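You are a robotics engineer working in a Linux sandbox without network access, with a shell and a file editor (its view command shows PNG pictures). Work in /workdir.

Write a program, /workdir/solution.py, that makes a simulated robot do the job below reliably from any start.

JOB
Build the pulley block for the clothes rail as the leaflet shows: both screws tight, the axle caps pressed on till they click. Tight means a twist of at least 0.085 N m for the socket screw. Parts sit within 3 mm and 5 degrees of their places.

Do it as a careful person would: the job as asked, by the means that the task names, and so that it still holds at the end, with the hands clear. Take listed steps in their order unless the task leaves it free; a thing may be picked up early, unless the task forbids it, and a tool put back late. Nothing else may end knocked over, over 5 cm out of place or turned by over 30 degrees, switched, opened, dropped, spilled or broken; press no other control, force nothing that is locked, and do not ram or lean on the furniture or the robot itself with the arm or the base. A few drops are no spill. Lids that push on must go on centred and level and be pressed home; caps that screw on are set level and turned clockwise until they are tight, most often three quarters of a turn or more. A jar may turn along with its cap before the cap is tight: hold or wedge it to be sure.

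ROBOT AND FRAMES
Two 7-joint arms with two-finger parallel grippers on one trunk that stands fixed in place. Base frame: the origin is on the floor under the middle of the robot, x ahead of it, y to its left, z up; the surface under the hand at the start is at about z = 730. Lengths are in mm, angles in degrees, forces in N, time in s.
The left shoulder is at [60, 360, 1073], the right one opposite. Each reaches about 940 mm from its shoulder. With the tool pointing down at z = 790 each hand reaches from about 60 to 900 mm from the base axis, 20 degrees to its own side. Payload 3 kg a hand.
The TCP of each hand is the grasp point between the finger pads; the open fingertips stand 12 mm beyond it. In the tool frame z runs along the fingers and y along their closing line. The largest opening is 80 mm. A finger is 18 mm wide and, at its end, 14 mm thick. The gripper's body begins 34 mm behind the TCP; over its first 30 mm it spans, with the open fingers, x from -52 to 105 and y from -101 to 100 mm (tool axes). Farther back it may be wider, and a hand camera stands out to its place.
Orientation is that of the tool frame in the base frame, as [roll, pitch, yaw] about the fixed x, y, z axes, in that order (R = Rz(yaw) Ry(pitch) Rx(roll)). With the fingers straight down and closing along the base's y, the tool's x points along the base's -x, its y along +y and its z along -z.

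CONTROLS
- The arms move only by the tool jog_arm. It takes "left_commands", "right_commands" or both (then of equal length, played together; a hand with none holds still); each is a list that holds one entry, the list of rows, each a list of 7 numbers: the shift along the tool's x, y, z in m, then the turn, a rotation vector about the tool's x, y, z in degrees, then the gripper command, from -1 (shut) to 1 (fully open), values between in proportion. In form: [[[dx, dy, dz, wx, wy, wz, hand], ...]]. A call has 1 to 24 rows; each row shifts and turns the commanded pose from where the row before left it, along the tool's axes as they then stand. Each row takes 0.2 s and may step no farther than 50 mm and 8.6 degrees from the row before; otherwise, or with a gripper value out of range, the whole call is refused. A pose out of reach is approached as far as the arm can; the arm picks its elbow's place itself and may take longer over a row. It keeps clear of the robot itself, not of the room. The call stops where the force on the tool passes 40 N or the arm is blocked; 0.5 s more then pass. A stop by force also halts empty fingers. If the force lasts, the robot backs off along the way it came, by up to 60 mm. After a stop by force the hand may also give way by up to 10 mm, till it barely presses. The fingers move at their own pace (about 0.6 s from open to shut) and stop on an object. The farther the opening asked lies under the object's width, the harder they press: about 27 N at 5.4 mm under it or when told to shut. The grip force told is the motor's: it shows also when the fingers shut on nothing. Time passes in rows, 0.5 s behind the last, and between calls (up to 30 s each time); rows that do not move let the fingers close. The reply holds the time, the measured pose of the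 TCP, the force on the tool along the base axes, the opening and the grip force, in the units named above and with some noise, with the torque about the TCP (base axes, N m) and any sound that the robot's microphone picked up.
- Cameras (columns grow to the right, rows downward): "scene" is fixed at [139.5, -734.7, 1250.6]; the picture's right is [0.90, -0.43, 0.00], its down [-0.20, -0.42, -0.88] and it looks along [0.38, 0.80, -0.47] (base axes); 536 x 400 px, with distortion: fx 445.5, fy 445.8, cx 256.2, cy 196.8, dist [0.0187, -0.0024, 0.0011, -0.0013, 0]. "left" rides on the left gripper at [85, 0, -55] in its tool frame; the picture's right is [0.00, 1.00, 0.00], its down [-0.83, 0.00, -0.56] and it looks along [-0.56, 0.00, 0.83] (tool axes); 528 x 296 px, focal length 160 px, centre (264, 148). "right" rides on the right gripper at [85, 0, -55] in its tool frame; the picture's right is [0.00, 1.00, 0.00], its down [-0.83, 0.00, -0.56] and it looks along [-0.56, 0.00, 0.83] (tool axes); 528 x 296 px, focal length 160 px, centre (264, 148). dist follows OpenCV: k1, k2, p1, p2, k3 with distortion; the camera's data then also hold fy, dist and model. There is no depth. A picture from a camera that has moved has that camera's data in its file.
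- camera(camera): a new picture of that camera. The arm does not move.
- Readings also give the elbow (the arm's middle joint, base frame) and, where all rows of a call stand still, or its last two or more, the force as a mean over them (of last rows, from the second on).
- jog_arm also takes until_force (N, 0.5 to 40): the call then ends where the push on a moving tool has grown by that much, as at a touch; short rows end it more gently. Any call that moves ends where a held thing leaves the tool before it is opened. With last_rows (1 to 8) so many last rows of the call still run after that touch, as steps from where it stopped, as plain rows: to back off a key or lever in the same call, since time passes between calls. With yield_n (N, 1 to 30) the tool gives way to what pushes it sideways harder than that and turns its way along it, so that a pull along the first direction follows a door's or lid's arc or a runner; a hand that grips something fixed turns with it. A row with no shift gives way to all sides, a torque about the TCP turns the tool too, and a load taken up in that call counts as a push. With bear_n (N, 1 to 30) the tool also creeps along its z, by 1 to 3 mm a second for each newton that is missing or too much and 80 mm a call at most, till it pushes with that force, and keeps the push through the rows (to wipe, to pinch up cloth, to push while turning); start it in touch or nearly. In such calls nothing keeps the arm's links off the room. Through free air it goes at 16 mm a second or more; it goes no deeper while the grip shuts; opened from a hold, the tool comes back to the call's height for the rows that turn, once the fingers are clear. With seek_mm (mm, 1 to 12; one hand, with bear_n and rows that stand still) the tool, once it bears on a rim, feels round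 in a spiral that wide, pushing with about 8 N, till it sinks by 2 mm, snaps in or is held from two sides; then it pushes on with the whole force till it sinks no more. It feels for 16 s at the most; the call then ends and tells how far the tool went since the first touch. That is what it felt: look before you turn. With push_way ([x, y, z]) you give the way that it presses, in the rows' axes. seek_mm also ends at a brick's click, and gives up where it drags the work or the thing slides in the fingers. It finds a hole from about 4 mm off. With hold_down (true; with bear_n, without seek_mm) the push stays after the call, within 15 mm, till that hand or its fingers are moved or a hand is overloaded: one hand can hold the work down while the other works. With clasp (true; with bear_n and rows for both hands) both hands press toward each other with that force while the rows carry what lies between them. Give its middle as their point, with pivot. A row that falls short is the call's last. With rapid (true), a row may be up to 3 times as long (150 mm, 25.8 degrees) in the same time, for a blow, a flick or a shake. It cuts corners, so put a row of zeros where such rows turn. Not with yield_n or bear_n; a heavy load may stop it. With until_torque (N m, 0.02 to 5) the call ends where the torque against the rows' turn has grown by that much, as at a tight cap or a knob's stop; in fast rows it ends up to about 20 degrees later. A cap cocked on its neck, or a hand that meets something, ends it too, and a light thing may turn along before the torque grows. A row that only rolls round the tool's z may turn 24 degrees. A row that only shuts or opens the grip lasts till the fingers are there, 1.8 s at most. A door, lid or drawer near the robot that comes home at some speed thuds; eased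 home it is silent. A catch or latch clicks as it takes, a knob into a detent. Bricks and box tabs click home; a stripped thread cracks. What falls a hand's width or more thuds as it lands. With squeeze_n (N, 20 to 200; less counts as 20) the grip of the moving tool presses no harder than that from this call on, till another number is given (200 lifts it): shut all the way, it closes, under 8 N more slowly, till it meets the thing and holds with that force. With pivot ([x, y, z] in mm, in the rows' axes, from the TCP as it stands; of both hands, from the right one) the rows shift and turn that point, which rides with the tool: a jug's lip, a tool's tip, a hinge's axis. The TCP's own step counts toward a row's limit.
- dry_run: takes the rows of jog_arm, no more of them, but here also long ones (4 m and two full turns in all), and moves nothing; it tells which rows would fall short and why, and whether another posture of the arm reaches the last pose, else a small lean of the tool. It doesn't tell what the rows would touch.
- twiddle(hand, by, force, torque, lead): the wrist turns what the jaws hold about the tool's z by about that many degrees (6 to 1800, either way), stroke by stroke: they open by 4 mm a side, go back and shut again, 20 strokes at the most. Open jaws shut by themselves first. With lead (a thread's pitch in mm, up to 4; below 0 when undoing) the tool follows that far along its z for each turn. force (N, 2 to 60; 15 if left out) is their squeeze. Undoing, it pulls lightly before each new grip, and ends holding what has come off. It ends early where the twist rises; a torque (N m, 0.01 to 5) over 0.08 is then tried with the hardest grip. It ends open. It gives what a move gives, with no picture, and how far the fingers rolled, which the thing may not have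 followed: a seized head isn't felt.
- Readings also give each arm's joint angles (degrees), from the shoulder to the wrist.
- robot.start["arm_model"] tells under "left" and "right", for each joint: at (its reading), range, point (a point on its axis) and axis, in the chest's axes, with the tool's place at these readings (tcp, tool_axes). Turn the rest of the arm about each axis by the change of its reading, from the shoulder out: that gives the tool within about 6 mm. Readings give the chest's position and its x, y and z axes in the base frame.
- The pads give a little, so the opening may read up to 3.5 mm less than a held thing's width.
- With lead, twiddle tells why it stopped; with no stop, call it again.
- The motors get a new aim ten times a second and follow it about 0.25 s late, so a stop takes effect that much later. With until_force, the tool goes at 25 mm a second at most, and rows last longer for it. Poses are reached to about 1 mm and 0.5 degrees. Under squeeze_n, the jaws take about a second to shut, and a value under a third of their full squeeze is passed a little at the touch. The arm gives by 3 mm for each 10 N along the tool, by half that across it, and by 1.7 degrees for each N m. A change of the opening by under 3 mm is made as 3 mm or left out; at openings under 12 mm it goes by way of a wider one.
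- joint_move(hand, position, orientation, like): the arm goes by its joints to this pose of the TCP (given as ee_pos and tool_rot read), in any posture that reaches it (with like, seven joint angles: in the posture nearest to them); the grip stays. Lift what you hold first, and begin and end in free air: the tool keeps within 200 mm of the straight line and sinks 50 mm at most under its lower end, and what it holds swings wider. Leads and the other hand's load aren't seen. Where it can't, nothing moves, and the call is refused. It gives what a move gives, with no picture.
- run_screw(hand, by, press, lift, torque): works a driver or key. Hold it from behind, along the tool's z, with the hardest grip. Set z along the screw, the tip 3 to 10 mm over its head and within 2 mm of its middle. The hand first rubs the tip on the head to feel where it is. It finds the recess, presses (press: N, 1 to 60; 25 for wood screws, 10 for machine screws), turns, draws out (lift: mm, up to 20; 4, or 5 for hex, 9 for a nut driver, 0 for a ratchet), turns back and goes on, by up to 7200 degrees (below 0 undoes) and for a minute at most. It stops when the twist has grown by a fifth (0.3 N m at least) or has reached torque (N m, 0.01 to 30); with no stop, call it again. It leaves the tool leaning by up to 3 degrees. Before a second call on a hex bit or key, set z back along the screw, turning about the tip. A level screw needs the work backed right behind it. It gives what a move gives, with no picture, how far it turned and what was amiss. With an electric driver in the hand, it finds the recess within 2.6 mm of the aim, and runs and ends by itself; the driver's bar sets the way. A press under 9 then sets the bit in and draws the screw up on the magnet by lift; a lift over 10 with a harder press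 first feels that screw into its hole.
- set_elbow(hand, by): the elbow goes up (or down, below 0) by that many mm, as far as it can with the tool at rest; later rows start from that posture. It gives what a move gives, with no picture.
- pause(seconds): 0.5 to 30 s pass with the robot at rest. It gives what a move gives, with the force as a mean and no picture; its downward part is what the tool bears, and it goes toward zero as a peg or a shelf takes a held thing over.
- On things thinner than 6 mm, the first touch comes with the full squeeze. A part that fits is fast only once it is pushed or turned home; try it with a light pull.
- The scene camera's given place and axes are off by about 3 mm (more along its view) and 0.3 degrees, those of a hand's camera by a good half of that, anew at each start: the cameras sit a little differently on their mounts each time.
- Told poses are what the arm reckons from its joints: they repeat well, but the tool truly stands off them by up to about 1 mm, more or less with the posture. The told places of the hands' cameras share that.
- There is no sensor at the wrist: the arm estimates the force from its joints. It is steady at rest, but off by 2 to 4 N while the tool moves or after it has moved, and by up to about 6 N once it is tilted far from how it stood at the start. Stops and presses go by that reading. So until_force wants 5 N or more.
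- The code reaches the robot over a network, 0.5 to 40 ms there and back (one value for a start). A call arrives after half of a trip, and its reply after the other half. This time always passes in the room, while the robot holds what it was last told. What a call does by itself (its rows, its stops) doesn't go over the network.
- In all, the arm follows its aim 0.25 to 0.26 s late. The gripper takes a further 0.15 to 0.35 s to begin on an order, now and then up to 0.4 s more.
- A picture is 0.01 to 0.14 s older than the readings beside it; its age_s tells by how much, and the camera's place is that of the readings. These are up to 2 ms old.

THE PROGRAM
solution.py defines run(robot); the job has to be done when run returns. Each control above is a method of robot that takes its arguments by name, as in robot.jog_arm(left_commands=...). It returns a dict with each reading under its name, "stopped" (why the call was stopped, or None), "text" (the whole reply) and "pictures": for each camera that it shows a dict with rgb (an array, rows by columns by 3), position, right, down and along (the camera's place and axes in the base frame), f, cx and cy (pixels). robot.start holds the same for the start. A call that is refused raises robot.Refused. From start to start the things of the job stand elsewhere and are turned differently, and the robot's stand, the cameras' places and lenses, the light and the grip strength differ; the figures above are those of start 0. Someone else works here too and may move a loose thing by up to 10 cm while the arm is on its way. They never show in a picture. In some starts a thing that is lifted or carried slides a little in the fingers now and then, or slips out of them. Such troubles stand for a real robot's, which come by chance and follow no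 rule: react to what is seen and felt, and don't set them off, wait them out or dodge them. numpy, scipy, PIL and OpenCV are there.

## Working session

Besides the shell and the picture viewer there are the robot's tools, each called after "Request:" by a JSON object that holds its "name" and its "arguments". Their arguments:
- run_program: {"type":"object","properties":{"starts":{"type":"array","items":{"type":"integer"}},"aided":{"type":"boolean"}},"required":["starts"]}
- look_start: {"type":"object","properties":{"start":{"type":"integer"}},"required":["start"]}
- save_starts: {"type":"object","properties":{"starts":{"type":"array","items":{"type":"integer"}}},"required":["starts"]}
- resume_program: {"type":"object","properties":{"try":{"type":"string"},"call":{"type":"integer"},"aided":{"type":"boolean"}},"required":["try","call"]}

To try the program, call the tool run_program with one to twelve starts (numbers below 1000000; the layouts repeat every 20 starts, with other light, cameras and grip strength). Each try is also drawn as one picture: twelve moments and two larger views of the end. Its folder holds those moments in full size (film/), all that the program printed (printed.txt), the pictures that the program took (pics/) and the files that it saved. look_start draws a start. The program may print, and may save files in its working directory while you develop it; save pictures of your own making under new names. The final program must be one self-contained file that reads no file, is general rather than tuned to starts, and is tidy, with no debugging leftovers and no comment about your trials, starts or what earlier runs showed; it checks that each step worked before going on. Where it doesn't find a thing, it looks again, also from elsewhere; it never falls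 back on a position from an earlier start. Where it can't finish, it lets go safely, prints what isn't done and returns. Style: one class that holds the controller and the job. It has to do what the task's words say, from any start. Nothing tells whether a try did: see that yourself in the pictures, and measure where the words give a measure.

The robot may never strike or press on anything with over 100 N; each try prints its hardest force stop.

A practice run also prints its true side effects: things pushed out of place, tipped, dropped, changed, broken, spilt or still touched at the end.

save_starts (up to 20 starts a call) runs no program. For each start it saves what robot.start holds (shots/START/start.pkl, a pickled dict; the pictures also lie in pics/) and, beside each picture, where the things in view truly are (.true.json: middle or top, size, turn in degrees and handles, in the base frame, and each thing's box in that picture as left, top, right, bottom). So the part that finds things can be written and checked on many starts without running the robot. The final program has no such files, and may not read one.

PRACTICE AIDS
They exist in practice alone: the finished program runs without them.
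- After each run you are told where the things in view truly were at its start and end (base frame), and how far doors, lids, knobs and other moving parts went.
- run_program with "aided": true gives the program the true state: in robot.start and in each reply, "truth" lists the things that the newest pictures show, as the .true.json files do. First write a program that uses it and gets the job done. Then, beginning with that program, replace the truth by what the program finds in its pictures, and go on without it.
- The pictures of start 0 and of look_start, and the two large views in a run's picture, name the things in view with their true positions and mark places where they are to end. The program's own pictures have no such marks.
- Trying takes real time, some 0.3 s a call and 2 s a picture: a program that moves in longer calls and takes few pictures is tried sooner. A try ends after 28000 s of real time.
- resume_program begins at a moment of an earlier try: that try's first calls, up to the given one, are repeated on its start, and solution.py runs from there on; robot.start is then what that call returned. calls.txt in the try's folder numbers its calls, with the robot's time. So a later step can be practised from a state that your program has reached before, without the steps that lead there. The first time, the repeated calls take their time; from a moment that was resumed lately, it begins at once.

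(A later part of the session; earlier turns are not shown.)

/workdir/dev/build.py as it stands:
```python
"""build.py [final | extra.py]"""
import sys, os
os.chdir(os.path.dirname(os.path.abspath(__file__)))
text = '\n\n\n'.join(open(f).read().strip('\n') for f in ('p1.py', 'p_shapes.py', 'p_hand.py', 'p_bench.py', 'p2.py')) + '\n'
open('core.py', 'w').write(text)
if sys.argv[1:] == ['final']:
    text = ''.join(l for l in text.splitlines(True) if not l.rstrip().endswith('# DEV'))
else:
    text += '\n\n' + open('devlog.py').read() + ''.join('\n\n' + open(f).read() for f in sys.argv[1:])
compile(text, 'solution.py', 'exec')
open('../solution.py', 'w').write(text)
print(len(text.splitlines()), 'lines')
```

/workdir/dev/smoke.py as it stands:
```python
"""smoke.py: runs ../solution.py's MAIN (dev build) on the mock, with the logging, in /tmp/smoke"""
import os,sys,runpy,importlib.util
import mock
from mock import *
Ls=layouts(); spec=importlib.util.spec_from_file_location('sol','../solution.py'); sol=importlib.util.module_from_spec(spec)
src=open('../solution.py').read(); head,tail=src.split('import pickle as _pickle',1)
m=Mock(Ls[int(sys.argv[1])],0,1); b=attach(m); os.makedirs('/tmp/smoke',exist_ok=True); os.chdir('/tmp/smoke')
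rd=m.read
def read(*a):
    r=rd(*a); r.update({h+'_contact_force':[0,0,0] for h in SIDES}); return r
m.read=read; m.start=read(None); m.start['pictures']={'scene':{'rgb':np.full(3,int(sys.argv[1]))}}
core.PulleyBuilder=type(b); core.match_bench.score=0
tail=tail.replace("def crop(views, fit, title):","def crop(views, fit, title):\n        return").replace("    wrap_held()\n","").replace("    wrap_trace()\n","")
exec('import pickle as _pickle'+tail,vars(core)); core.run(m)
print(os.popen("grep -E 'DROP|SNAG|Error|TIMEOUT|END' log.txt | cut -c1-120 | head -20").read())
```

View /workdir/a.png

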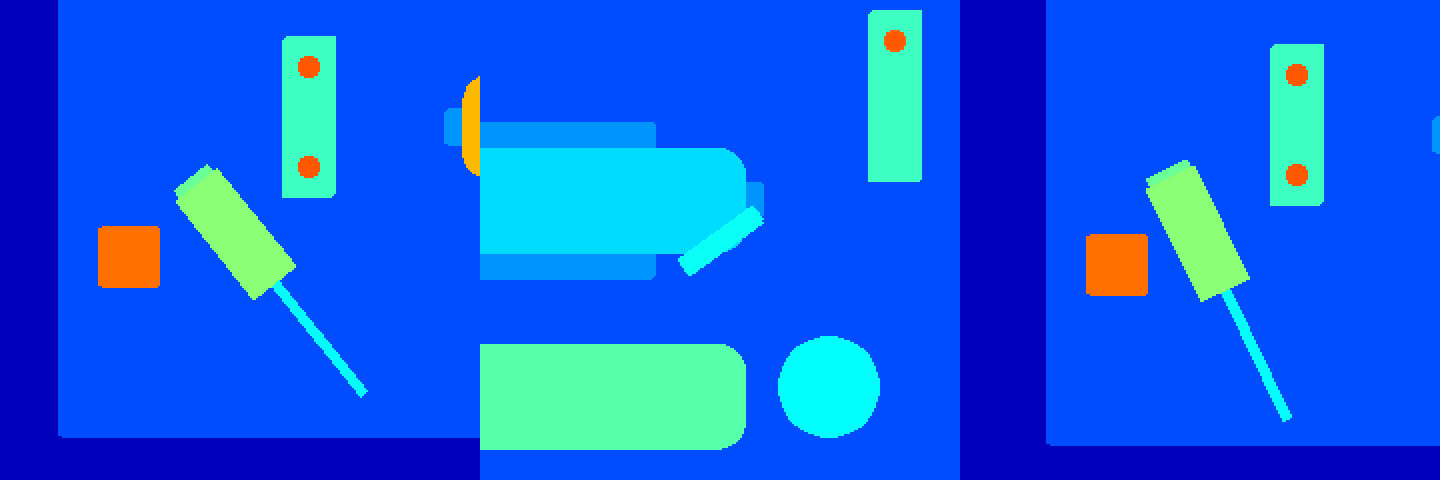

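```bash
cd /workdir/dev; python3 build.py; timeout 500 python3 smoke.py 3 2>&1 | tail -20
```

```text
1526 lines
The pulley block is built.
 285  573.3 END cpu 15
```

```bash
cd /workdir/dev; wc -l p1.py p_shapes.py p_hand.py p_bench.py p2.py; cat build.py; cat p2.py | head -420
```

```text
  471 p1.py
   74 p_shapes.py
   71 p_hand.py
   40 p_bench.py
  746 p2.py
 1402 total
"""build.py [final | extra.py]"""
import sys, os
os.chdir(os.path.dirname(os.path.abspath(__file__)))
text = '\n\n\n'.join(open(f).read().strip('\n') for f in ('p1.py', 'p_shapes.py', 'p_hand.py', 'p_bench.py', 'p2.py')) + '\n'
open('core.py', 'w').write(text)
if sys.argv[1:] == ['final']:
    text = ''.join(l for l in text.splitlines(True) if not l.rstrip().endswith('# DEV'))
else:
    text += '\n\n' + open('devlog.py').read() + ''.join('\n\n' + open(f).read() for f in sys.argv[1:])
compile(text, 'solution.py', 'exec')
open('../solution.py', 'w').write(text)
print(len(text.splitlines()), 'lines')
class PulleyBuilder:
    """Finds the parts with the hand cameras and puts the pulley block together, one hand at a time.

    A thing is a record of its body, its place (None while it is held or missing), the point where it was last
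    known to be, its home in a rack and its goal in the block. A RuntimeError is a snag: the step is tried again.
    """

    ATTEMPTS = 10
    REACH = 780
    SURVEY = [(-130, 170, 950), (70, 200, 950), (-40, 340, 960)]
    WIDER_SURVEY = [(-130, 40, 900), (-130, 400, 920), (40, 60, 920), (130, 420, 940)]

    def __init__(self, robot):
        self.robot = robot
        self.reading = robot.start
        self.hand = 'left'
        self.aim = {hand: self.tool(hand) for hand in SIDES}
        self.opening = {hand: 80 for hand in SIDES}
        self.mount = {hand: np.eye(4) for hand in SIDES}
        self.board_colour = {}
        self.frames = {}
        self.first_views = {}
        self.ground = np.full((1100, 1400), TABLE, np.float32)
        self.things = []
        self.guesses = []
        self.held = None
        self.attempt, self.margin = 0, 3
        self.snapped = False
        self.chance = np.random.default_rng(0)

    # The job

    def build(self):
        steps = [('find the bench and the parts', self.prepare)]
        steps += [(f'fit the {body.name}', self.fit, body, seat) for body, seat in STACK]
        steps += [('fit the upper cheek', self.cover)]
        steps += [('insert a screw', self.fit, SCREW, seat) for seat in SCREW_SEATS]
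        steps += [('run a screw in', self.run_in, seat) for seat in SCREW_SEATS]
        steps += [('tighten a screw', self.tighten, seat) for seat in SCREW_SEATS]
        steps += [('put the screwdriver back', self.fit, DRIVER, DRIVER_HOME)]
        for seat in CAP_SEATS:
            steps += [('set an axle cap on', self.fit, CAP, seat), ('press an axle cap home', self.press, seat)]
        while steps and self.persist(*steps[0]):
            steps.pop(0)
        self.persist('put down what the hand holds', self.let_go)
        self.persist('take the hands away', self.park)
        print('Not done: ' + '; '.join(step[0] for step in steps) if steps else 'The pulley block is built.')

    def persist(self, title, step, *arguments):
        """Try a step until it works; tells whether it did."""
        self.margin = 3
        for self.attempt in range(self.ATTEMPTS):
            try:
                step(*arguments)
                return True
            except (RuntimeError, ValueError, cv2.error, self.robot.Refused) as snag:
                print(f'Trying to {title}: {snag}')
        return False

    def prepare(self):
        self.hand = 'left'
        self.park()
        self.hand = 'right'
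        self.find_bench()
        self.calibrate()
        self.use('left')
        self.calibrate()
        self.spot_loose_parts(self.first_views['right'] + self.first_views['left'])

    def fit(self, body, seat):
        """Bring a part of this kind to its seat in the block."""
        self.let_go()
        spare = [thing for thing in self.things if thing.body is body and thing.goal in (None, seat)]
        thing = min(spare, key=lambda thing: (thing.goal is None, np.linalg.norm(thing.near - self.tool()[:3, 3])))
        thing.goal = seat
        if body.colour == 'steel' and not thing.overview:
            thing.overview = self.overlook(thing)
        if self.fetch(thing, seat):
            self.insert(self.held.target)
            self.check_seated(thing, seat)

    def cover(self):
        """Put the upper cheek on; after a snag, first make sure of the two parts that it rests on."""
        self.let_go()
        cheek = self.thing(UPPER_CHEEK)
        if self.attempt and cheek.place is not None and np.linalg.norm((cheek.near - self.frame()[:3, 3])[:2]) > 80:
            for body, seat in STACK[-2:]:
                self.fit(body, seat)
        self.fit(UPPER_CHEEK, COVER_SEAT)

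    def fetch(self, thing, seat):
        """Take a thing so that it can go into a seat, first righting it where needed. False if it sits there already."""
        for _ in range(5):
            views = self.find(thing)
            if thing.seat == seat == thing.goal:
                return False
            if lean_of(thing.place) < 5 and self.take(thing, self.ways_into(thing, seat, 0 if thing.body.stands else 2.5), views):
                return True
            if thing.level and not thing.body.stands and self.take(thing, self.ways_into(thing, thing.home, 8), views):
                self.insert(self.held.target)
            elif self.take(thing, self.ways_aside(thing), views):
                self.set_down(self.held.target)
            else:
                self.sweep(thing)
        raise RuntimeError(f'the {thing.body.name} does not come to stand upright')

    def check_seated(self, thing, seat):
        place = self.frame() @ pose(seat)
        self.travel(raised(self.tool(), 25))
        views, terrain = [self.picture()], self.terrain(thing)
        fit = confirm(views, thing.body, place, terrain)
        if fit.share < thing.body.clear + 0.05 or not sits_at(views, fit, place, thing.body.play, terrain):
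            self.find(thing)
            if thing.seat != seat:
                raise RuntimeError(f'the {thing.body.name} is not in its seat')
        thing.place, thing.seat = place, seat

    def run_in(self, seat):
        """Turn a screw in with the fingertips, in strokes just above the cheek, and feel that its head is down."""
        head = carry(self.frame(), [*seat[:2], TIGHT_HEAD])
        on_cheek = tool_pose(head + [0, 0, FINGERTIP - 6], easy_yaw(self.hand, head) + 120)
        self.travel(on_cheek, 20)
        self.descend(raised(on_cheek, 6))
        on_cheek = raised(on_cheek, np.clip(self.feel(on_cheek), -2.2, 2.2))
        self.move(raised(on_cheek, 2.2))
        turn = np.array([0, 0, 24 / 360, 0, 0, 24])
        stroke = [[0] * 7] + [[*turn, 0]] * 10 + [[0] * 6 + [20]] + [[*-turn, 20]] * 10
        for _ in range(10):
            if self.jog(stroke):
                raise RuntimeError('the hand was stopped in a stroke')
        self.move(raised(on_cheek, 13))
        self.set_fingers(0)
        if self.feel(raised(on_cheek, 6)) > 1.5:
            raise RuntimeError('the head is not down yet')

    def tighten(self, seat):
        """Set the driver into a screw and turn till the twist is well over what is asked."""
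        driver = self.thing(DRIVER)
        if not (self.held and self.held.racked and self.attempt % 4 < 3):
            self.let_go()
            self.fetch(driver, driver.home)
        head = carry(self.frame(), [*seat[:2], TIGHT_HEAD])
        target = pose(head - DRIVER_TIP, heading_of((tool_pose(head, easy_yaw(self.hand, head) + 70) @ self.held.hold)[:, 0]))
        on_cheek = nudged(target, [*self.frame()[:2, 0] * 14, -6, 0, 0, 0])
        self.travel(on_cheek @ np.linalg.inv(self.held.hold))
        self.note_slide(self.lower(on_cheek, 6, stride=1.2))
        self.screw_down(self.sight(target, 20 + 8 * (self.attempt % 3), slack=0.6 if self.attempt else 1.4))

    def screw_down(self, target):
        """Turn the driver in short strokes: to and fro on the screw's head till its tip sinks into the socket, then on till tight."""
        hold, width, twists = self.held.hold, self.read('width'), [0]
        start = target @ np.linalg.inv(hold)
        self.move(raised(start, 8))
        self.settle(start)
        self.move(raised(start, -5), stride=1, until_force=6)
        for count in range(35):
            miss = carry(target, DRIVER_TIP) - carry(self.tool() @ hold, DRIVER_TIP)
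            depth, searching = miss[2], miss[2] < 0.8
            twists.append(self.read('moment')[2] if depth > 2.5 and count else 0)
            tight = 2.5 < depth < 5.5 and (np.mean(twists[-2:]) > 0.28 or abs(self.read('width') - width) > 0.7)
            if tight or depth > 5.5 or (searching and count > 26) or self.strain(self.tool()) == np.inf:
                break
            stroke = hold @ pose(yaw=12 if searching and 9 <= count < 18 else -12) @ np.linalg.inv(hold)
            steer = np.r_[miss[:2], 0, 0, 0, 0] + hop(count // 4 * (1 + self.attempt % 3))
            self.move(nudged(self.tool() @ stroke, steer * searching), rest=3, bear_n=8)
        self.move(self.tool() @ hold @ pose(yaw=6) @ np.linalg.inv(hold), rest=1)
        if not tight:
            raise RuntimeError('the screw is not tight yet' if 2.5 < depth < 5.5 else 'the driver missed the socket')

    def press(self, seat):
        """Press a cap home with the shut fingers, slowly, till it clicks."""
        top = carry(self.frame(), seat) + [0, 0, 6.5]
        touch = tool_pose(top + [0, 0, FINGERTIP], tool_angles(self.hand, self.tool())[0])
        self.travel(touch, 0)
        self.settle(touch)
        self.move(raised(touch, 2), stride=3, until_force=6)
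        self.move(raised(touch, -12), stride=0.7, until_force=32 if self.attempt else 26)
        if not self.snapped and (self.attempt == 0 or self.tool()[2, 3] > touch[2, 3] - 0.5):
            raise RuntimeError('the cap did not click')
        self.snapped = False

    def let_go(self):
        """Put what the hand holds back into its rack or, where that has failed, on a free spot."""
        if self.held and self.held.racked:
            self.held.racked = False
            self.insert(self.held.origin)
        elif self.held:
            self.set_down(self.ways_down(self.held)[0].target)

    # Handling

    def take(self, thing, ways, views):
        """Grip a thing in the first of some ways that the arm can go; tells whether there was one."""
        way = next((way for way in ways[:12] if self.can_go([way.tool, way.target @ np.linalg.inv(way.hold)])), None)
        if way is None:
            return False
        body, terrain = thing.body, self.terrain(thing)
        self.travel(way.tool, way.opening)
        view = self.picture()
        last = confirm([view], body, thing.place, terrain)
        if last.share < min(0.3, 0.6 * thing.share) or np.linalg.norm(last.place[:3, 3] - thing.place[:3, 3]) > body.play + 1:
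            raise RuntimeError(f'the {body.name} is no longer where it was')
        if thing.seat and not body.stands:
            shift = carry(self.frame(), thing.seat) - thing.place[:3, 3]
        else:
            shift = (confirm(views + [view], body, thing.place, terrain, span=1).place - thing.place)[:3, 3] * [1, 1, 0]
        tool = nudged(way.tool, [*shift, 0, 0, 0])
        self.descend(tool)
        self.set_fingers(0)
        width = self.read('width')
        if width < 3 or (lean_of(thing.place) < 5 and way.width == body.width and not -4 < width - body.width < 1.5):
            self.set_fingers(way.opening)
            self.guesses.append(thing.near)
            raise RuntimeError(f'the fingers closed to {width:.0f} mm on the {body.name}')
        miss = np.linalg.inv(self.tool()) @ tool
        hold = pose(miss[:3, 3] * [1, 0, 1], pitch=np.degrees(miss[0, 2])) @ way.hold
        self.held = Record(thing=thing, hold=hold, width=width, opening=way.opening, target=way.target, origin=tool @ way.hold,
                           racked=self.racked(thing))
        thing.place = thing.seat = None
        return True

    def sight(self, target, height=0, slack=np.inf):
        """Look at the held thing above a target: corrects its hold, and gives the target as the cheek under it lies."""
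        held, host = self.held, self.thing(UPPER_CHEEK if self.thing(UPPER_CHEEK).seat == COVER_SEAT else LOWER_CHEEK)
        self.travel(raised(target, height) @ np.linalg.inv(held.hold))
        view, place = self.picture(), self.frame() @ pose(host.seat)
        in_profile = abs(held.hold[2, 2]) > 0.7
        if in_profile and held.thing.body.tip:
            held.hold = fit_tip(view, held.thing.body, self.tool(), held.hold, slack)
        elif in_profile:
            held.hold = fit_held(view, held.thing.body, self.tool(), held.hold)
        if held.thing.body is UPPER_CHEEK or np.linalg.norm((target - place)[:2, 3]) > 80:
            return target
        hide_body(view.clear, view, held.thing.body, self.tool() @ held.hold, 1)
        fit = settle_on_edges([view], host.body, place, [1, 1, 0, 0, 0, 1.5], self.terrain(host))
        trust = 0 if fit.share < 0.3 else 0.5 if host.body is UPPER_CHEEK else 1
        return nudged(target, trust * offset(target, fit.place @ np.linalg.inv(place) @ target))

    def insert(self, target):
        """Put the held thing into a seat and let go of it."""
        body = self.held.thing.body
        if not (self.push_in(self.sight(target)) if body.stands else self.feed(target)):
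            raise RuntimeError(f'the {body.name} does not go into its seat')
        self.release()

    def push_in(self, target):
        """Push the held thing down, feeling for the way in where it lands on a rim; tells whether it went in."""
        if self.lower(target, 6) < 1.8 or self.lower(target, 9) < 1.8:
            return True
        self.jog([[0] * 7] * 3, bear_n=10, seek_mm=3, push_way=(-self.tool()[2, :3]).tolist())
        return self.lower(nudged(target, offset(target, self.tool() @ self.held.hold) * [1, 1, 0, 0, 0, 0]), 9) < 1.8

    def feed(self, target):
        """Peck a rod gently into its hole, as a steady push would tilt it in the fingers; tells whether it went in."""
        depth = -clearance(self.terrain(), self.held.thing.body.rims, target)
        entered = max(depth - 6, depth / 3)
        for count, slack in (4, np.inf), (9, 1.4), (20, 1.4):
            mouth = self.sight(target, depth + 20, slack)
            self.move(raised(mouth, depth + 9) @ np.linalg.inv(self.held.hold))
            place, gap = self.peck(mouth, count, entered)
            if gap < entered:
                return gap < depth / 3 or self.peck(nudged(target, offset(mouth, place)), 12, depth / 3)[1] < depth / 3
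            if gap > depth + 1.5:
                self.note_slide(gap - depth)
        return False

    def peck(self, target, count, enough):
        """Try the held rod at and round a pose till it sinks to some height above it; gives the last pose and the least height."""
        axes, gaps = pose(yaw=tool_angles(self.hand, self.tool())[0]), []
        for index in range(count):
            self.move(raised(self.tool(), 2.5 * (index > 0)))
            place = nudged(target, [*carry(axes, hop(index)[:3] * [1.3, 0.8, 0]), 0, 0, 0])
            gaps.append(self.lower(place, 5 + self.attempt % 3, stride=1))
            if gaps[-1] < enough:
                break
        return place, min(gaps)

    def note_slide(self, gap):
        """Correct the hold of a rod that stands on something while it should still be a gap above it."""
        self.held.hold = np.linalg.inv(self.tool()) @ raised(self.tool() @ self.held.hold, -gap - 0.2)

    def lower(self, target, force, stride=3):
        """Let the held thing down toward a pose till it meets something; gives the height that is left."""
        tool = target @ np.linalg.inv(self.held.hold)
        self.settle(tool)
        self.move(raised(tool, -2), stride=stride, until_force=force)
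        return self.tool()[2, 3] - tool[2, 3]

    def sweep(self, thing):
        """Push a thing that the fingers cannot get round toward open ground, with the side of the shut fingers."""
        self.guesses.append(thing.near)
        start, end = self.way_to_sweep(thing)
        self.travel(start, 0)
        self.descend(start)
        self.move(end, stride=4, until_force=10)
        thing.near = thing.near + 0.8 * (self.tool() - start)[:3, 3]

    def set_down(self, target):
        tool = target @ np.linalg.inv(self.held.hold)
        self.travel(tool)
        self.move(tool, stride=3, until_force=6)
        self.release()

    def release(self):
        held, self.held = self.held, None
        held.thing.place = self.tool() @ held.hold
        held.thing.near = carry(held.thing.place, held.thing.body.middle)
        self.set_fingers(min(80, held.width + 10))

    def feel(self, tool):
        """Let the hand down till it touches something; gives how far above a pose that is."""
        self.move(raised(tool, -8), stride=1.5, until_force=6)
        return self.tool()[2, 3] - tool[2, 3]

    def descend(self, tool):
        self.settle(tool)
        for force in 7, 11:
            self.move(tool, stride=4, until_force=force)
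            if self.tool()[2, 3] < tool[2, 3] + 1.5:
                return
        raise RuntimeError('the hand met something on its way down')

    # Planning

    def strain(self, tool):
        """How awkward a pose is for the arm; infinite where it is out of range."""
        yaw, pitch, roll = tool_angles(self.hand, tool)
        turn = abs(yaw - easy_yaw(self.hand, tool[:3, 3]))
        reach = reach_to(self.hand, tool[:3, 3])
        outward = tool[:2, 2] @ (tool[:2, 3] - SHOULDERS[self.hand]) / reach
        cramp = max(0, 295 - reach_to(self.hand, carry(tool, FLANGE_IN_HAND)))
        if turn > 145 or abs(roll) > 20 or not -40 < pitch < 72 or outward > 0.35 or cramp > 60 or reach > self.REACH:
            return np.inf
        posture = 0.03 * turn + 0.2 * max(0, turn - 110) + 0.5 * abs(pitch) + abs(roll) + 0.4 * cramp + 60 * max(0, outward - 0.15)
        return posture + self.attempt * 3 * self.chance.random()

    def surroundings(self, thing, place):
        """What stands round a thing at a place, widened by the room that the hand needs and that it likes."""
        terrain = self.terrain(thing)
        cover = np.zeros_like(terrain)
        stamp(cover, thing.body, place)
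        terrain[cover > 0] = TABLE
        return widened(terrain, self.margin), widened(terrain, 9)

    def grips(self, thing):
        """The ways to grip a thing where it lies, the best first."""
        body, found = thing.body, []
        near, roomy = self.surroundings(thing, thing.place)
        upright = lean_of(thing.place) < 45
        ends = [thing.place] + [thing.place @ pose(pitch=180)] * (body.two_ended and not upright)
        top = body.solids[:, 6].max()
        heights = [body.grip] if upright else [0] if body.stands else [0, 19]
        spins = body.spins if upright or not body.round else range(0, 360, 15)
        for place, height, spin, tilt in itertools.product(ends, heights, spins, range(-180, 180, 5)):
            tool = place @ tool_pose((0, 0, height), spin, tilt)
            if tool[2, 2] > -0.5 or self.strain(tool) == np.inf:
                continue
            slant = np.clip(tool_angles(self.hand, tool)[1] / 20, -1, 1)
            across = carry(np.linalg.inv(tool) @ place, body.rims)[:, 1]
            tool = tool @ pose((4.5 * slant, (across.min() + across.max()) / 2, -5 - 2.5 * abs(slant)))
            width = body.width if body.round else round(np.ptp(across))
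            opening = min(80, np.ptp(across) + (14 if upright or body.stands else 11))
            spare = 2.5 + (0.8 * (top - body.grip) if upright else 2.2 - 1.5 * abs(slant))
            points = hand_points(width, opening)
            rise = max(0, 1 - clearance(near, points, tool))
            tool = raised(tool, rise)
            hold = np.linalg.inv(tool) @ place
            if rise <= spare and distance(body, carry(np.linalg.inv(hold), GRIPPER)).min() > 1:
                cost = self.strain(tool) + 3 * rise + 20 * (clearance(roomy, points, tool) < 0)
                found.append(Record(cost=cost, thing=thing, tool=tool, hold=hold, width=width, opening=opening))
        return sorted(found, key=lambda grip: grip.cost)

    def ways_into(self, thing, seat, slack):
        """The ways to bring a thing straight into a seat, or to within a slack above it, the best first."""
        near, roomy = self.surroundings(thing, self.frame() @ pose(seat))
        ways = []
        for grip in self.grips(thing)[:40 if lean_of(thing.place) < 5 else None]:
            points = hand_points(grip.width, grip.width + 10)
            for turn in thing.body.turns:
                target = self.frame() @ pose(seat, turn)
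                tool = target @ np.linalg.inv(grip.hold)
                cost = self.strain(tool)
                rise = np.inf if cost == np.inf else max(0, 0.5 - clearance(near, points, tool))
                if rise <= slack:
                    swing = abs(tool_angles(self.hand, tool)[0] - tool_angles(self.hand, grip.tool)[0])
                    cost += grip.cost + 0.03 * swing + rise + 20 * (clearance(roomy, points, raised(tool, rise)) < 0)
                    ways.append(Record(**{**vars(grip), 'cost': cost, 'target': raised(target, rise)}))
        return sorted(ways, key=lambda way: way.cost)

    def ways_aside(self, thing):
        """The ways to move a thing to a free spot and to turn it toward how it should stand, the best first."""
        grips = self.grips(thing)
        wanted = 0 if thing.body.stands else 88
        grips.sort(key=lambda grip: 0.2 * grip.cost + min(abs(lean_of(tool_pose((0, 0, 0), 0, pitch) @ grip.hold) - wanted)
                                                          for pitch in range(-30, 51, 5)))
        return sorted((way for grip in grips[:6] for way in self.ways_down(grip)[:3]), key=lambda way: way.cost)

    def ways_down(self, grip):
        """The ways to set a thing down on a free spot of the board in a given grip, the best first."""
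        body, terrain, ways = grip.thing.body, self.terrain(grip.thing), []
        room = room_on(terrain == BOARD)
        spots = carry(self.frame(), grid(280, 20))
        spots = spots[[max(reach_to(hand, spot) for hand in SIDES) < self.REACH and spot[0] > 330 for spot in spots]]
        costs = np.linalg.norm(spots - grip.thing.near, axis=1) - 20 * np.minimum(heights_at(room, spots), body.radius + 45 + 15 * self.attempt)
        spot, near = spots[np.argmin(costs + 60 * self.attempt * self.chance.random(len(costs)))], widened(terrain, 6)
        points = np.vstack([hand_points(grip.width, grip.width + 10), carry(grip.hold, body.rims)])
        for turn, pitch in itertools.product(range(-135, 136, 15), range(-35, 56, 5)):
            tool = tool_pose(spot, easy_yaw(self.hand, spot) + turn, pitch)
            tool[:2, 3] += spot[:2] - carry(tool @ grip.hold, body.middle)[:2]
            tool = raised(tool, BOARD - carry(tool @ grip.hold, body.rims)[:, 2].min())
            drop = max(0, 0.5 - clearance(near, points, tool))
            target = raised(tool, drop) @ grip.hold
            if body.stands:
                askew = abs(offset(self.frame(), target)[5]) if body is UPPER_CHEEK else abs(abs(turn) - 90) / 3
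            else:
                next_grip = tool_pose(target[:3, 3] + [0, 0, 13], heading_of(-target[:3, 2]), -30)
                askew = min(self.strain(next_grip), 80) + 80 * (clearance(near, GRIPPER, next_grip) < 0)
            cost = abs(lean_of(target) - (0 if body.stands else 88)) + 1.5 * drop + 0.15 * askew + 0.1 * self.strain(tool)
            ways.append(Record(**{**vars(grip), 'cost': cost + 0.2 * getattr(grip, 'cost', 0), 'target': target}))
        return sorted(ways, key=lambda way: way.cost)
```

```bash
cd /workdir/dev; sed -n 420,746p p2.py; cp p2.py p2_v9.py; cp p1.py p1_v9.py; python3 build.py final; grep -n "DEV" ../solution.py | head
```

```text
        return sorted(ways, key=lambda way: way.cost)

    def way_to_sweep(self, thing):
        """Two poses between which the shut fingers push a thing into the most room."""
        body, terrain, points = thing.body, self.terrain(thing), hand_points(0, 0)
        rims, others, everything = carry(thing.place, body.rims), widened(terrain, self.margin - 1), widened(self.terrain(), self.margin - 1)
        room = np.minimum(room_on(terrain <= BOARD), 45) + 0.3 * np.minimum(room_on(terrain < BOARD + 43), 120)
        steps = sorted(itertools.product(range(0, 360, 15), (30, 50, 75)), key=lambda step: 0.05 * step[1] + 4 * self.chance.random()
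                       - heights_at(room, carry(pose(yaw=step[0]), (step[1], 0, 0)) + rims).mean())
        ground, parts = cv2.erode(terrain, np.ones((5, 5))), np.linspace(0, 1, 9)
        sunk = min(0, clearance(ground, body.rims, thing.place)) - (1.5 if thing.level else 8)
        yaws = easy_yaw(self.hand, thing.near) + np.array(sorted(range(-135, 136, 15), key=abs))
        for heading, length in steps:
            lane = pose(thing.near, heading)
            step, along, across = np.r_[lane[:3, 0] * length, 0, 0, 0], *carry(np.linalg.inv(lane), rims).T[:2]
            if min(clearance(ground, body.rims, nudged(thing.place, step * part)) for part in parts[2:]) < sunk:
                continue
            for pitch, lead, aside, yaw in itertools.product((0, 18), (12, 17, 23), (0, 7, -7), yaws):
                rear = along[np.abs(across - aside) < 10].min(initial=0)
                start = tool_pose(carry(lane, (rear - lead, aside, 0)), yaw, pitch) @ pose((0, 0, -FINGERTIP))
                gap = clearance(everything, points, start)
                if gap > 1:
                    gap = min(gap, *(clearance(others, points, nudged(start, step * part)) for part in parts))
                if gap > 1 and self.strain(start) < np.inf:
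                    start = raised(start, 1.5 - min(gap, thing.near[2] - rims[:, 2].min()))
                    return start, nudged(start, step)
        self.margin = 1
        raise RuntimeError(f'the hand finds no room at the {body.name}')

    # Seeing

    def frame(self):
        return self.frames[self.hand]

    def thing(self, body):
        return next(thing for thing in self.things if thing.body is body)

    def racked(self, thing):
        return thing.seat is not None and thing.seat == thing.home

    def doubts(self, fit):
        """How often the place of a fit was only a guess, or held nothing for the fingers."""
        return 0 if fit.seat else count_near(self.guesses, fit.middle)

    def terrain(self, without=None):
        terrain = self.ground.copy()
        for thing in self.things:
            if thing is not without and thing.place is not None:
                stamp(terrain, thing.body, thing.place)
        return terrain

    def picture(self):
        shot = self.robot.camera(camera=self.hand)['pictures'][self.hand]
        return hand_view(shot, self.tool(), self.read('width'), self.mount[self.hand], self.board_colour.get(self.hand))

    def find_bench(self):
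        for point in (500, -40, 1030), (600, -200, 1060), (600, 60, 1060), (380, -100, 1000):
            self.travel(tool_pose(point))
            frame = match_bench(self.picture())
            if frame is not None:
                self.frames = {hand: frame for hand in SIDES}
                self.furnish()
                return
        raise RuntimeError('the two cheeks are not to be seen')

    def map_ground(self):
        self.ground[:] = TABLE
        stamp(self.ground, FIXTURES, self.frame())

    def furnish(self):
        """Enter the fixtures and all the things that the job begins with."""
        frame = self.frame()
        self.map_ground()
        self.things = [Record(body=body, home=home, goal=None, seat=home, place=frame @ pose(home), near=carry(frame, home), overview=None)
                       for body, home in CHEEKS + RACKED]
        self.things += [Record(body=body, home=None, goal=None, seat=None, place=None, near=carry(frame, (-100, 0, BOARD)), overview=None)
                        for body in LOOSE]

    def survey(self, stations):
        views = []
        for x, y, z in stations:
            self.travel(tool_pose(carry(self.frame(), (x, y * SIDES[self.hand], z))))
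            views.append(self.picture())
        return views

    def overlook(self, thing):
        """Pictures from four sides of the ground between a rod's home and its goal, by which to tell later where it fell."""
        self.use('left' if thing.home[1] > 0 else 'right')
        middle, views = carry(self.frame(), np.add(thing.home, thing.goal) / 2), []
        for turn in np.array([120, 40, -40, -120]) * SIDES[self.hand]:
            self.travel(tool_pose([*middle[:2], 875], easy_yaw(self.hand, middle) + turn) @ pose((30, 0, 0)), 24)
            views.append(self.picture())
            hide_body(views[-1].clear, views[-1], thing.body, self.frame() @ pose(thing.home), 2)
        return views

    def search(self, wider):
        """Pictures of the table by both hands: the first ones anew, with stress on what has changed, or from wider round."""
        views = []
        for hand in sorted(SIDES, key=lambda hand: hand != self.hand):
            self.use(hand)
            if wider:
                views += self.survey(self.WIDER_SURVEY)
                continue
            for earlier in self.first_views[hand]:
                self.travel(earlier.tool)
                views.append(self.picture())
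                favour_news(views[-1], earlier)
        return views

    def calibrate(self):
        """Learn how the camera sits on the hand and where this arm finds the bench; keeps the pictures of the table."""
        side, frame = SIDES[self.hand], self.frame()
        views = self.survey(self.SURVEY[::-1])
        for yaw, x in (70 * side, 49), (0, 85), (-90 * side, 49):
            self.travel(tool_pose(carry(frame, (x, 0, 830)), yaw))
            views.append(self.picture())
        self.mount[self.hand], frame = fit_mount(views, frame)
        board = carry(frame, grid(280, 10) * [0.5, 1, 1] + [0, 0, BOARD])
        self.board_colour[self.hand] = colour_of(views[:3], board)
        for view in views:
            view.camera = view.told @ self.mount[self.hand]
            view.colours = colour_maps(view, self.board_colour[self.hand])
        if edge_support(views[3:], UPPER_CHEEK, frame @ pose(CHEEKS[1][1]))[0] < 0.2:
            raise RuntimeError('the pictures of the cheeks do not agree')
        self.frames[self.hand], self.first_views[self.hand] = frame, views[:3]
        self.furnish()

    def candidates(self, views, thing, count, least):
        """Fits of a thing to what the pictures show on the table beside the other things, the best first."""
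        body, terrain, fits = thing.body, self.terrain(thing), []
        known = [other for other in self.things if other is not thing and other.place is not None]
        xs, ys = np.meshgrid(np.arange(-228, 260, 3.0), np.arange(-540, 541, 3.0), indexing='ij')
        area = carry(self.frame(), np.stack([xs, ys, 0 * xs], -1))
        area[..., 2] = cv2.erode(heights_at(terrain, area), np.ones((13, 13))) + 8
        for peak in colour_peaks(views, body, area, known, count):
            fit = recognise(best_views(views, peak)[:2], body, peak, terrain, 8)
            if fit.share > least and all(np.linalg.norm(fit.middle - other.near) > 12 for other in known):
                fits.append(fit)
        fits.sort(key=lambda fit: -fit.merit)
        return [fit for index, fit in enumerate(fits) if all(np.linalg.norm(fit.middle - other.middle) > 12 for other in fits[:index])]

    def spot_loose_parts(self, views):
        for body in {body.name: body for body in LOOSE}.values():
            alike = [thing for thing in self.things if thing.body is body]
            for thing, fit in zip(alike, self.candidates(views, alike[0], len(alike) + 6, 0.35)):
                thing.place, thing.near = fit.place, fit.middle

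    def find(self, thing):
        """Look closely at a thing where it was last; failing that, search the table for it. Gives the close pictures."""
        untouched, thing.seat = self.racked(thing), None
        fits = [self.inspect(thing, thing.near)]
        fits[0].certain |= untouched and fits[0].seat == thing.home and fits[0].share > 0.28
        if thing.overview and not (fits[0].certain and fits[0].seat):
            trace = trace_rod(self.overlook(thing), thing.overview, thing.near, self.guesses, self.terrain(thing), self.chance)
            if trace.votes > 1.4:
                fits.append(self.inspect(thing, trace.middle, trace.axis))
                fits[-1].certain |= fits[-1].share > (0.2 if trace.votes > 2.5 else 0.29)
                fits[-1].merit += trace.votes
        for scope, tries, least in ('near', 1, 0.3), ('table', 4, 0.15), ('wider', 4, 0.15):
            if not any(fit.certain for fit in fits):
                views = fits[0].views if scope == 'near' else self.search(scope == 'wider')
                for lead in self.candidates(views, thing, 6, least)[:tries]:
                    if not fits[-1].certain:
                        fits.append(self.inspect(thing, lead.middle))
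        fit = max(fits, key=lambda fit: fit.merit if fit.certain else fit.share - 0.1 * self.doubts(fit) - 10)
        if not fit.certain:
            fit = self.inspect(thing, fit.middle)
            self.guesses.append(fit.middle)
            if fit.share < 0.25:
                raise RuntimeError(f'the {thing.body.name} is not to be found')
        self.use(fit.hand)
        thing.place, thing.near, thing.seat, thing.level, thing.share = fit.place, fit.middle, fit.seat, fit.level, fit.share
        return fit.views

    def inspect(self, thing, point, axis=None):
        """Look at a point from two sides; gives the best fit of a thing there, with the pictures."""
        body, goal = thing.body, carry(self.frame(), thing.goal or thing.home)
        self.use(min(SIDES, key=lambda hand: reach_to(hand, point) - 40 * (hand == self.hand)
                     + 1000 * (reach_to(hand, goal) > self.REACH - 10) + 2000 * (reach_to(hand, point) > self.REACH - 10)))
        views, terrain, fits = self.look_round(thing, point), self.terrain(thing), []
        for seat, play in (thing.goal, body.play), (thing.home, max(body.play, 3.5)):
            if seat and np.linalg.norm((carry(self.frame(), seat) - point)[:2]) < 30:
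                fits.append(confirm(views, body, self.frame() @ pose(seat), terrain))
                if sits_at(views, fits[-1], self.frame() @ pose(seat), play, terrain):
                    fits[-1].seat = seat
                    fits[-1].merit += 1
        if not any(fit.seat and fit.share > body.clear + 0.13 for fit in fits):
            fits.append(recognise(views, body, point, terrain, 10 if axis is None else 4, axis))
        fit = max(fits, key=lambda fit: fit.merit)
        fit.views, fit.hand = views, self.hand
        fit.certain = fit.share > (body.clear if fit.seat else body.sure + 0.12 * self.doubts(fit)) and fit.merit > 1.4
        return fit

    def look_round(self, thing, point):
        terrain, stations, views = self.terrain(thing), [], []
        roomy, points = self.airway(), hand_points(0, self.opening[self.hand])
        for yaw, pitch in itertools.product(easy_yaw(self.hand, point) + np.arange(-135, 136, 15), (0, 18)):
            tool = tool_pose(point, yaw, pitch) @ pose((-35, 0, -30 - min(thing.body.radius, 60)))
            tool = raised(tool, max(0, -clearance(roomy, points, tool)))
            ray = np.linspace(point, carry(tool, CAMERA_IN_HAND), 60)[8:]
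            hidden = (heights_at(terrain, ray) > ray[:, 2] + 5).any()
            stations.append((yaw, tool, tool[2, 3] + 200 * hidden + 0.8 * pitch + 2 * self.strain(tool)))
        now = tool_angles(self.hand, self.tool())[0]
        pairs = [pair for pair in itertools.permutations(stations, 2) if 70 < abs(pair[0][0] - pair[1][0]) < 95]
        for _, tool, _ in min(pairs, key=lambda pair: pair[0][2] + pair[1][2] + 0.05 * abs(pair[0][0] - now)):
            self.travel(tool)
            views.append(self.picture())
        return views

    # Moving

    def read(self, name, hand=None):
        return self.reading[f'{hand or self.hand}_{name}']

    def tool(self, hand=None):
        return pose(self.read('ee_pos', hand), *self.read('tool_rot', hand)[::-1])

    def use(self, hand):
        """Change hands. The two arms find the bench in slightly different places, and the map moves along with it."""
        if hand != self.hand:
            self.park()
            shift, self.hand = self.frames[hand] @ np.linalg.inv(self.frame()), hand
            self.map_ground()
            for thing in self.things:
                thing.near, thing.place = carry(shift, thing.near), None if thing.place is None else shift @ thing.place

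    def park(self):
        self.travel(tool_pose((330, 450 * SIDES[self.hand], 1000)))

    def airway(self):
        """The heights over which the hand and its load travel."""
        return np.maximum(widened(self.terrain(), 12), BOARD + 22) + 10

    def course(self, start, end, spacing):
        """Poses on the straight way between two poses, spacing mm or a quarter as many degrees apart."""
        ends = np.array([[*tool[:3, 3], *tool_angles(self.hand, tool)] for tool in (start, end)])
        change = ends[1] - ends[0]
        count = int(max(np.linalg.norm(change[:3]), 4.1 * np.linalg.norm(change[3:])) / spacing) + 1
        return [tool_pose(values[:3], *values[3:]) for values in np.linspace(*ends, count + 1)]

    def travel(self, target, opening=None):
        """Go to a pose, or to the lowest clear point above it, passing just over what stands in the way."""
        opening = self.opening[self.hand] if opening is None else opening
        airway, points = self.airway(), hand_points(0, max(opening, self.read('width')))
        if self.held:
            points = np.vstack([points, carry(self.held.hold, self.held.thing.body.rims)])
        path = [raised(tool, max(0, -clearance(airway, points, tool))) for tool in self.course(self.tool(), target, 12 if self.held else 16)]
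        target = path[-1]
        heights = maximum_filter1d([tool[2, 3] for tool in path], 5)
        heights = np.minimum(np.maximum.accumulate(heights), np.maximum.accumulate(heights[::-1])[::-1])
        path = [raised(tool, height - tool[2, 3]) for tool, height in zip(path, heights)]
        for _ in range(2):
            if self.tool()[2, 3] < heights[0] - 4:
                self.move(path[0])
        self.opening[self.hand] = opening
        stopped = self.jog(self.rows_through(path[2:-1:2] + [path[-1], target], 45) + [[0] * 6 + [opening]])
        if stopped or np.linalg.norm(self.tool()[:3, 3] - target[:3, 3]) > 15:
            self.unwind()
            raise RuntimeError(f'the {self.hand} hand did not get through')

    def unwind(self):
        """Rise, and bring the arm back into the posture that it began with."""
        self.move(raised(self.tool(), 80))
        self.reading = self.robot.joint_move(hand=self.hand, position=[420, 220 * SIDES[self.hand], 1050], orientation=[180, 0, 180],
                                             like=self.robot.start['arm_model'][self.hand]['at'])
        self.aim[self.hand] = self.tool()

    def settle(self, tool):
        """Bring the hand exactly above a pose."""
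        for _ in range(2):
            above = raised(tool, self.aim[self.hand][2, 3] - tool[2, 3])
            if np.linalg.norm(offset(self.aim[self.hand], above)) > 0.5:
                self.move(above)

    def move(self, target, stride=30, rest=0, **options):
        return self.jog(self.rows_through([target], stride) + [[0] * 6 + [self.opening[self.hand]]] * rest, **options)

    def set_fingers(self, opening):
        self.opening[self.hand] = opening
        self.jog([[0] * 6 + [opening]] * 2)

    def rows_through(self, path, stride, swing=8):
        """Rows of a shift (mm), a turn (degrees) and an opening (mm) that lead from here through some poses."""
        rows = []
        for start, end in zip([self.aim[self.hand]] + path, path):
            step = np.linalg.inv(start) @ end
            turn = Rotation.from_matrix(step[:3, :3]).as_rotvec(degrees=True)
            count = int(max(np.linalg.norm(step[:3, 3]) / stride, np.linalg.norm(turn) / swing)) + 1
            for index in range(count):
                shift = Rotation.from_rotvec(-turn * index / count, degrees=True).apply(step[:3, 3])
                rows.append([*shift / count, *turn / count, self.opening[self.hand]])
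        return rows

    def commands(self, rows):
        scaled = np.array(rows) / [1000, 1000, 1000, 1, 1, 1, 40] - [0, 0, 0, 0, 0, 0, 1]
        return {f'{self.hand}_commands': [scaled.tolist()]}

    def can_go(self, poses):
        path = [tool for start, end in zip([self.tool()] + poses, poses) for tool in self.course(start, end, 300)[1:]]
        return 'every row is in reach' in self.robot.dry_run(**self.commands(self.rows_through(path, 1000, 180)))['text']

    def follow_aim(self, rows, exact):
        """Keep track of the commanded pose. The arm scatters about it, so a reading only draws it part of the way."""
        aim = self.aim[self.hand]
        for row in rows:
            aim = aim @ nudged(np.eye(4), row[:6])
        miss = offset(aim, self.tool())
        self.aim[self.hand] = nudged(aim, miss * (0.3 if exact and np.linalg.norm(miss) < 1.8 else 1))

    def jog(self, rows, **options):
        """Play rows; tells whether something stopped them."""
        for first in range(0, len(rows), 24):
            self.reading = self.robot.jog_arm(**self.commands(rows[first:first + 24]), **options)
            self.follow_aim(rows[first:first + 24], exact=not self.reading['stopped'] and 'bear_n' not in options)
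            self.snapped |= 'heard' in self.reading['text'] and 'snap' in self.reading['text']
            if self.held and self.read('width') < 3:
                held, self.held = self.held, None
                held.thing.near = carry(self.tool() @ held.hold, held.thing.body.middle)
                held.thing.near[2] = heights_at(self.terrain(), held.thing.near) + 8
                raise RuntimeError(f'the {held.thing.body.name} slipped from the fingers')
            if self.reading['stopped']:
                return True
        return False


def run(robot):
    PulleyBuilder(robot).build()
1407 lines
```

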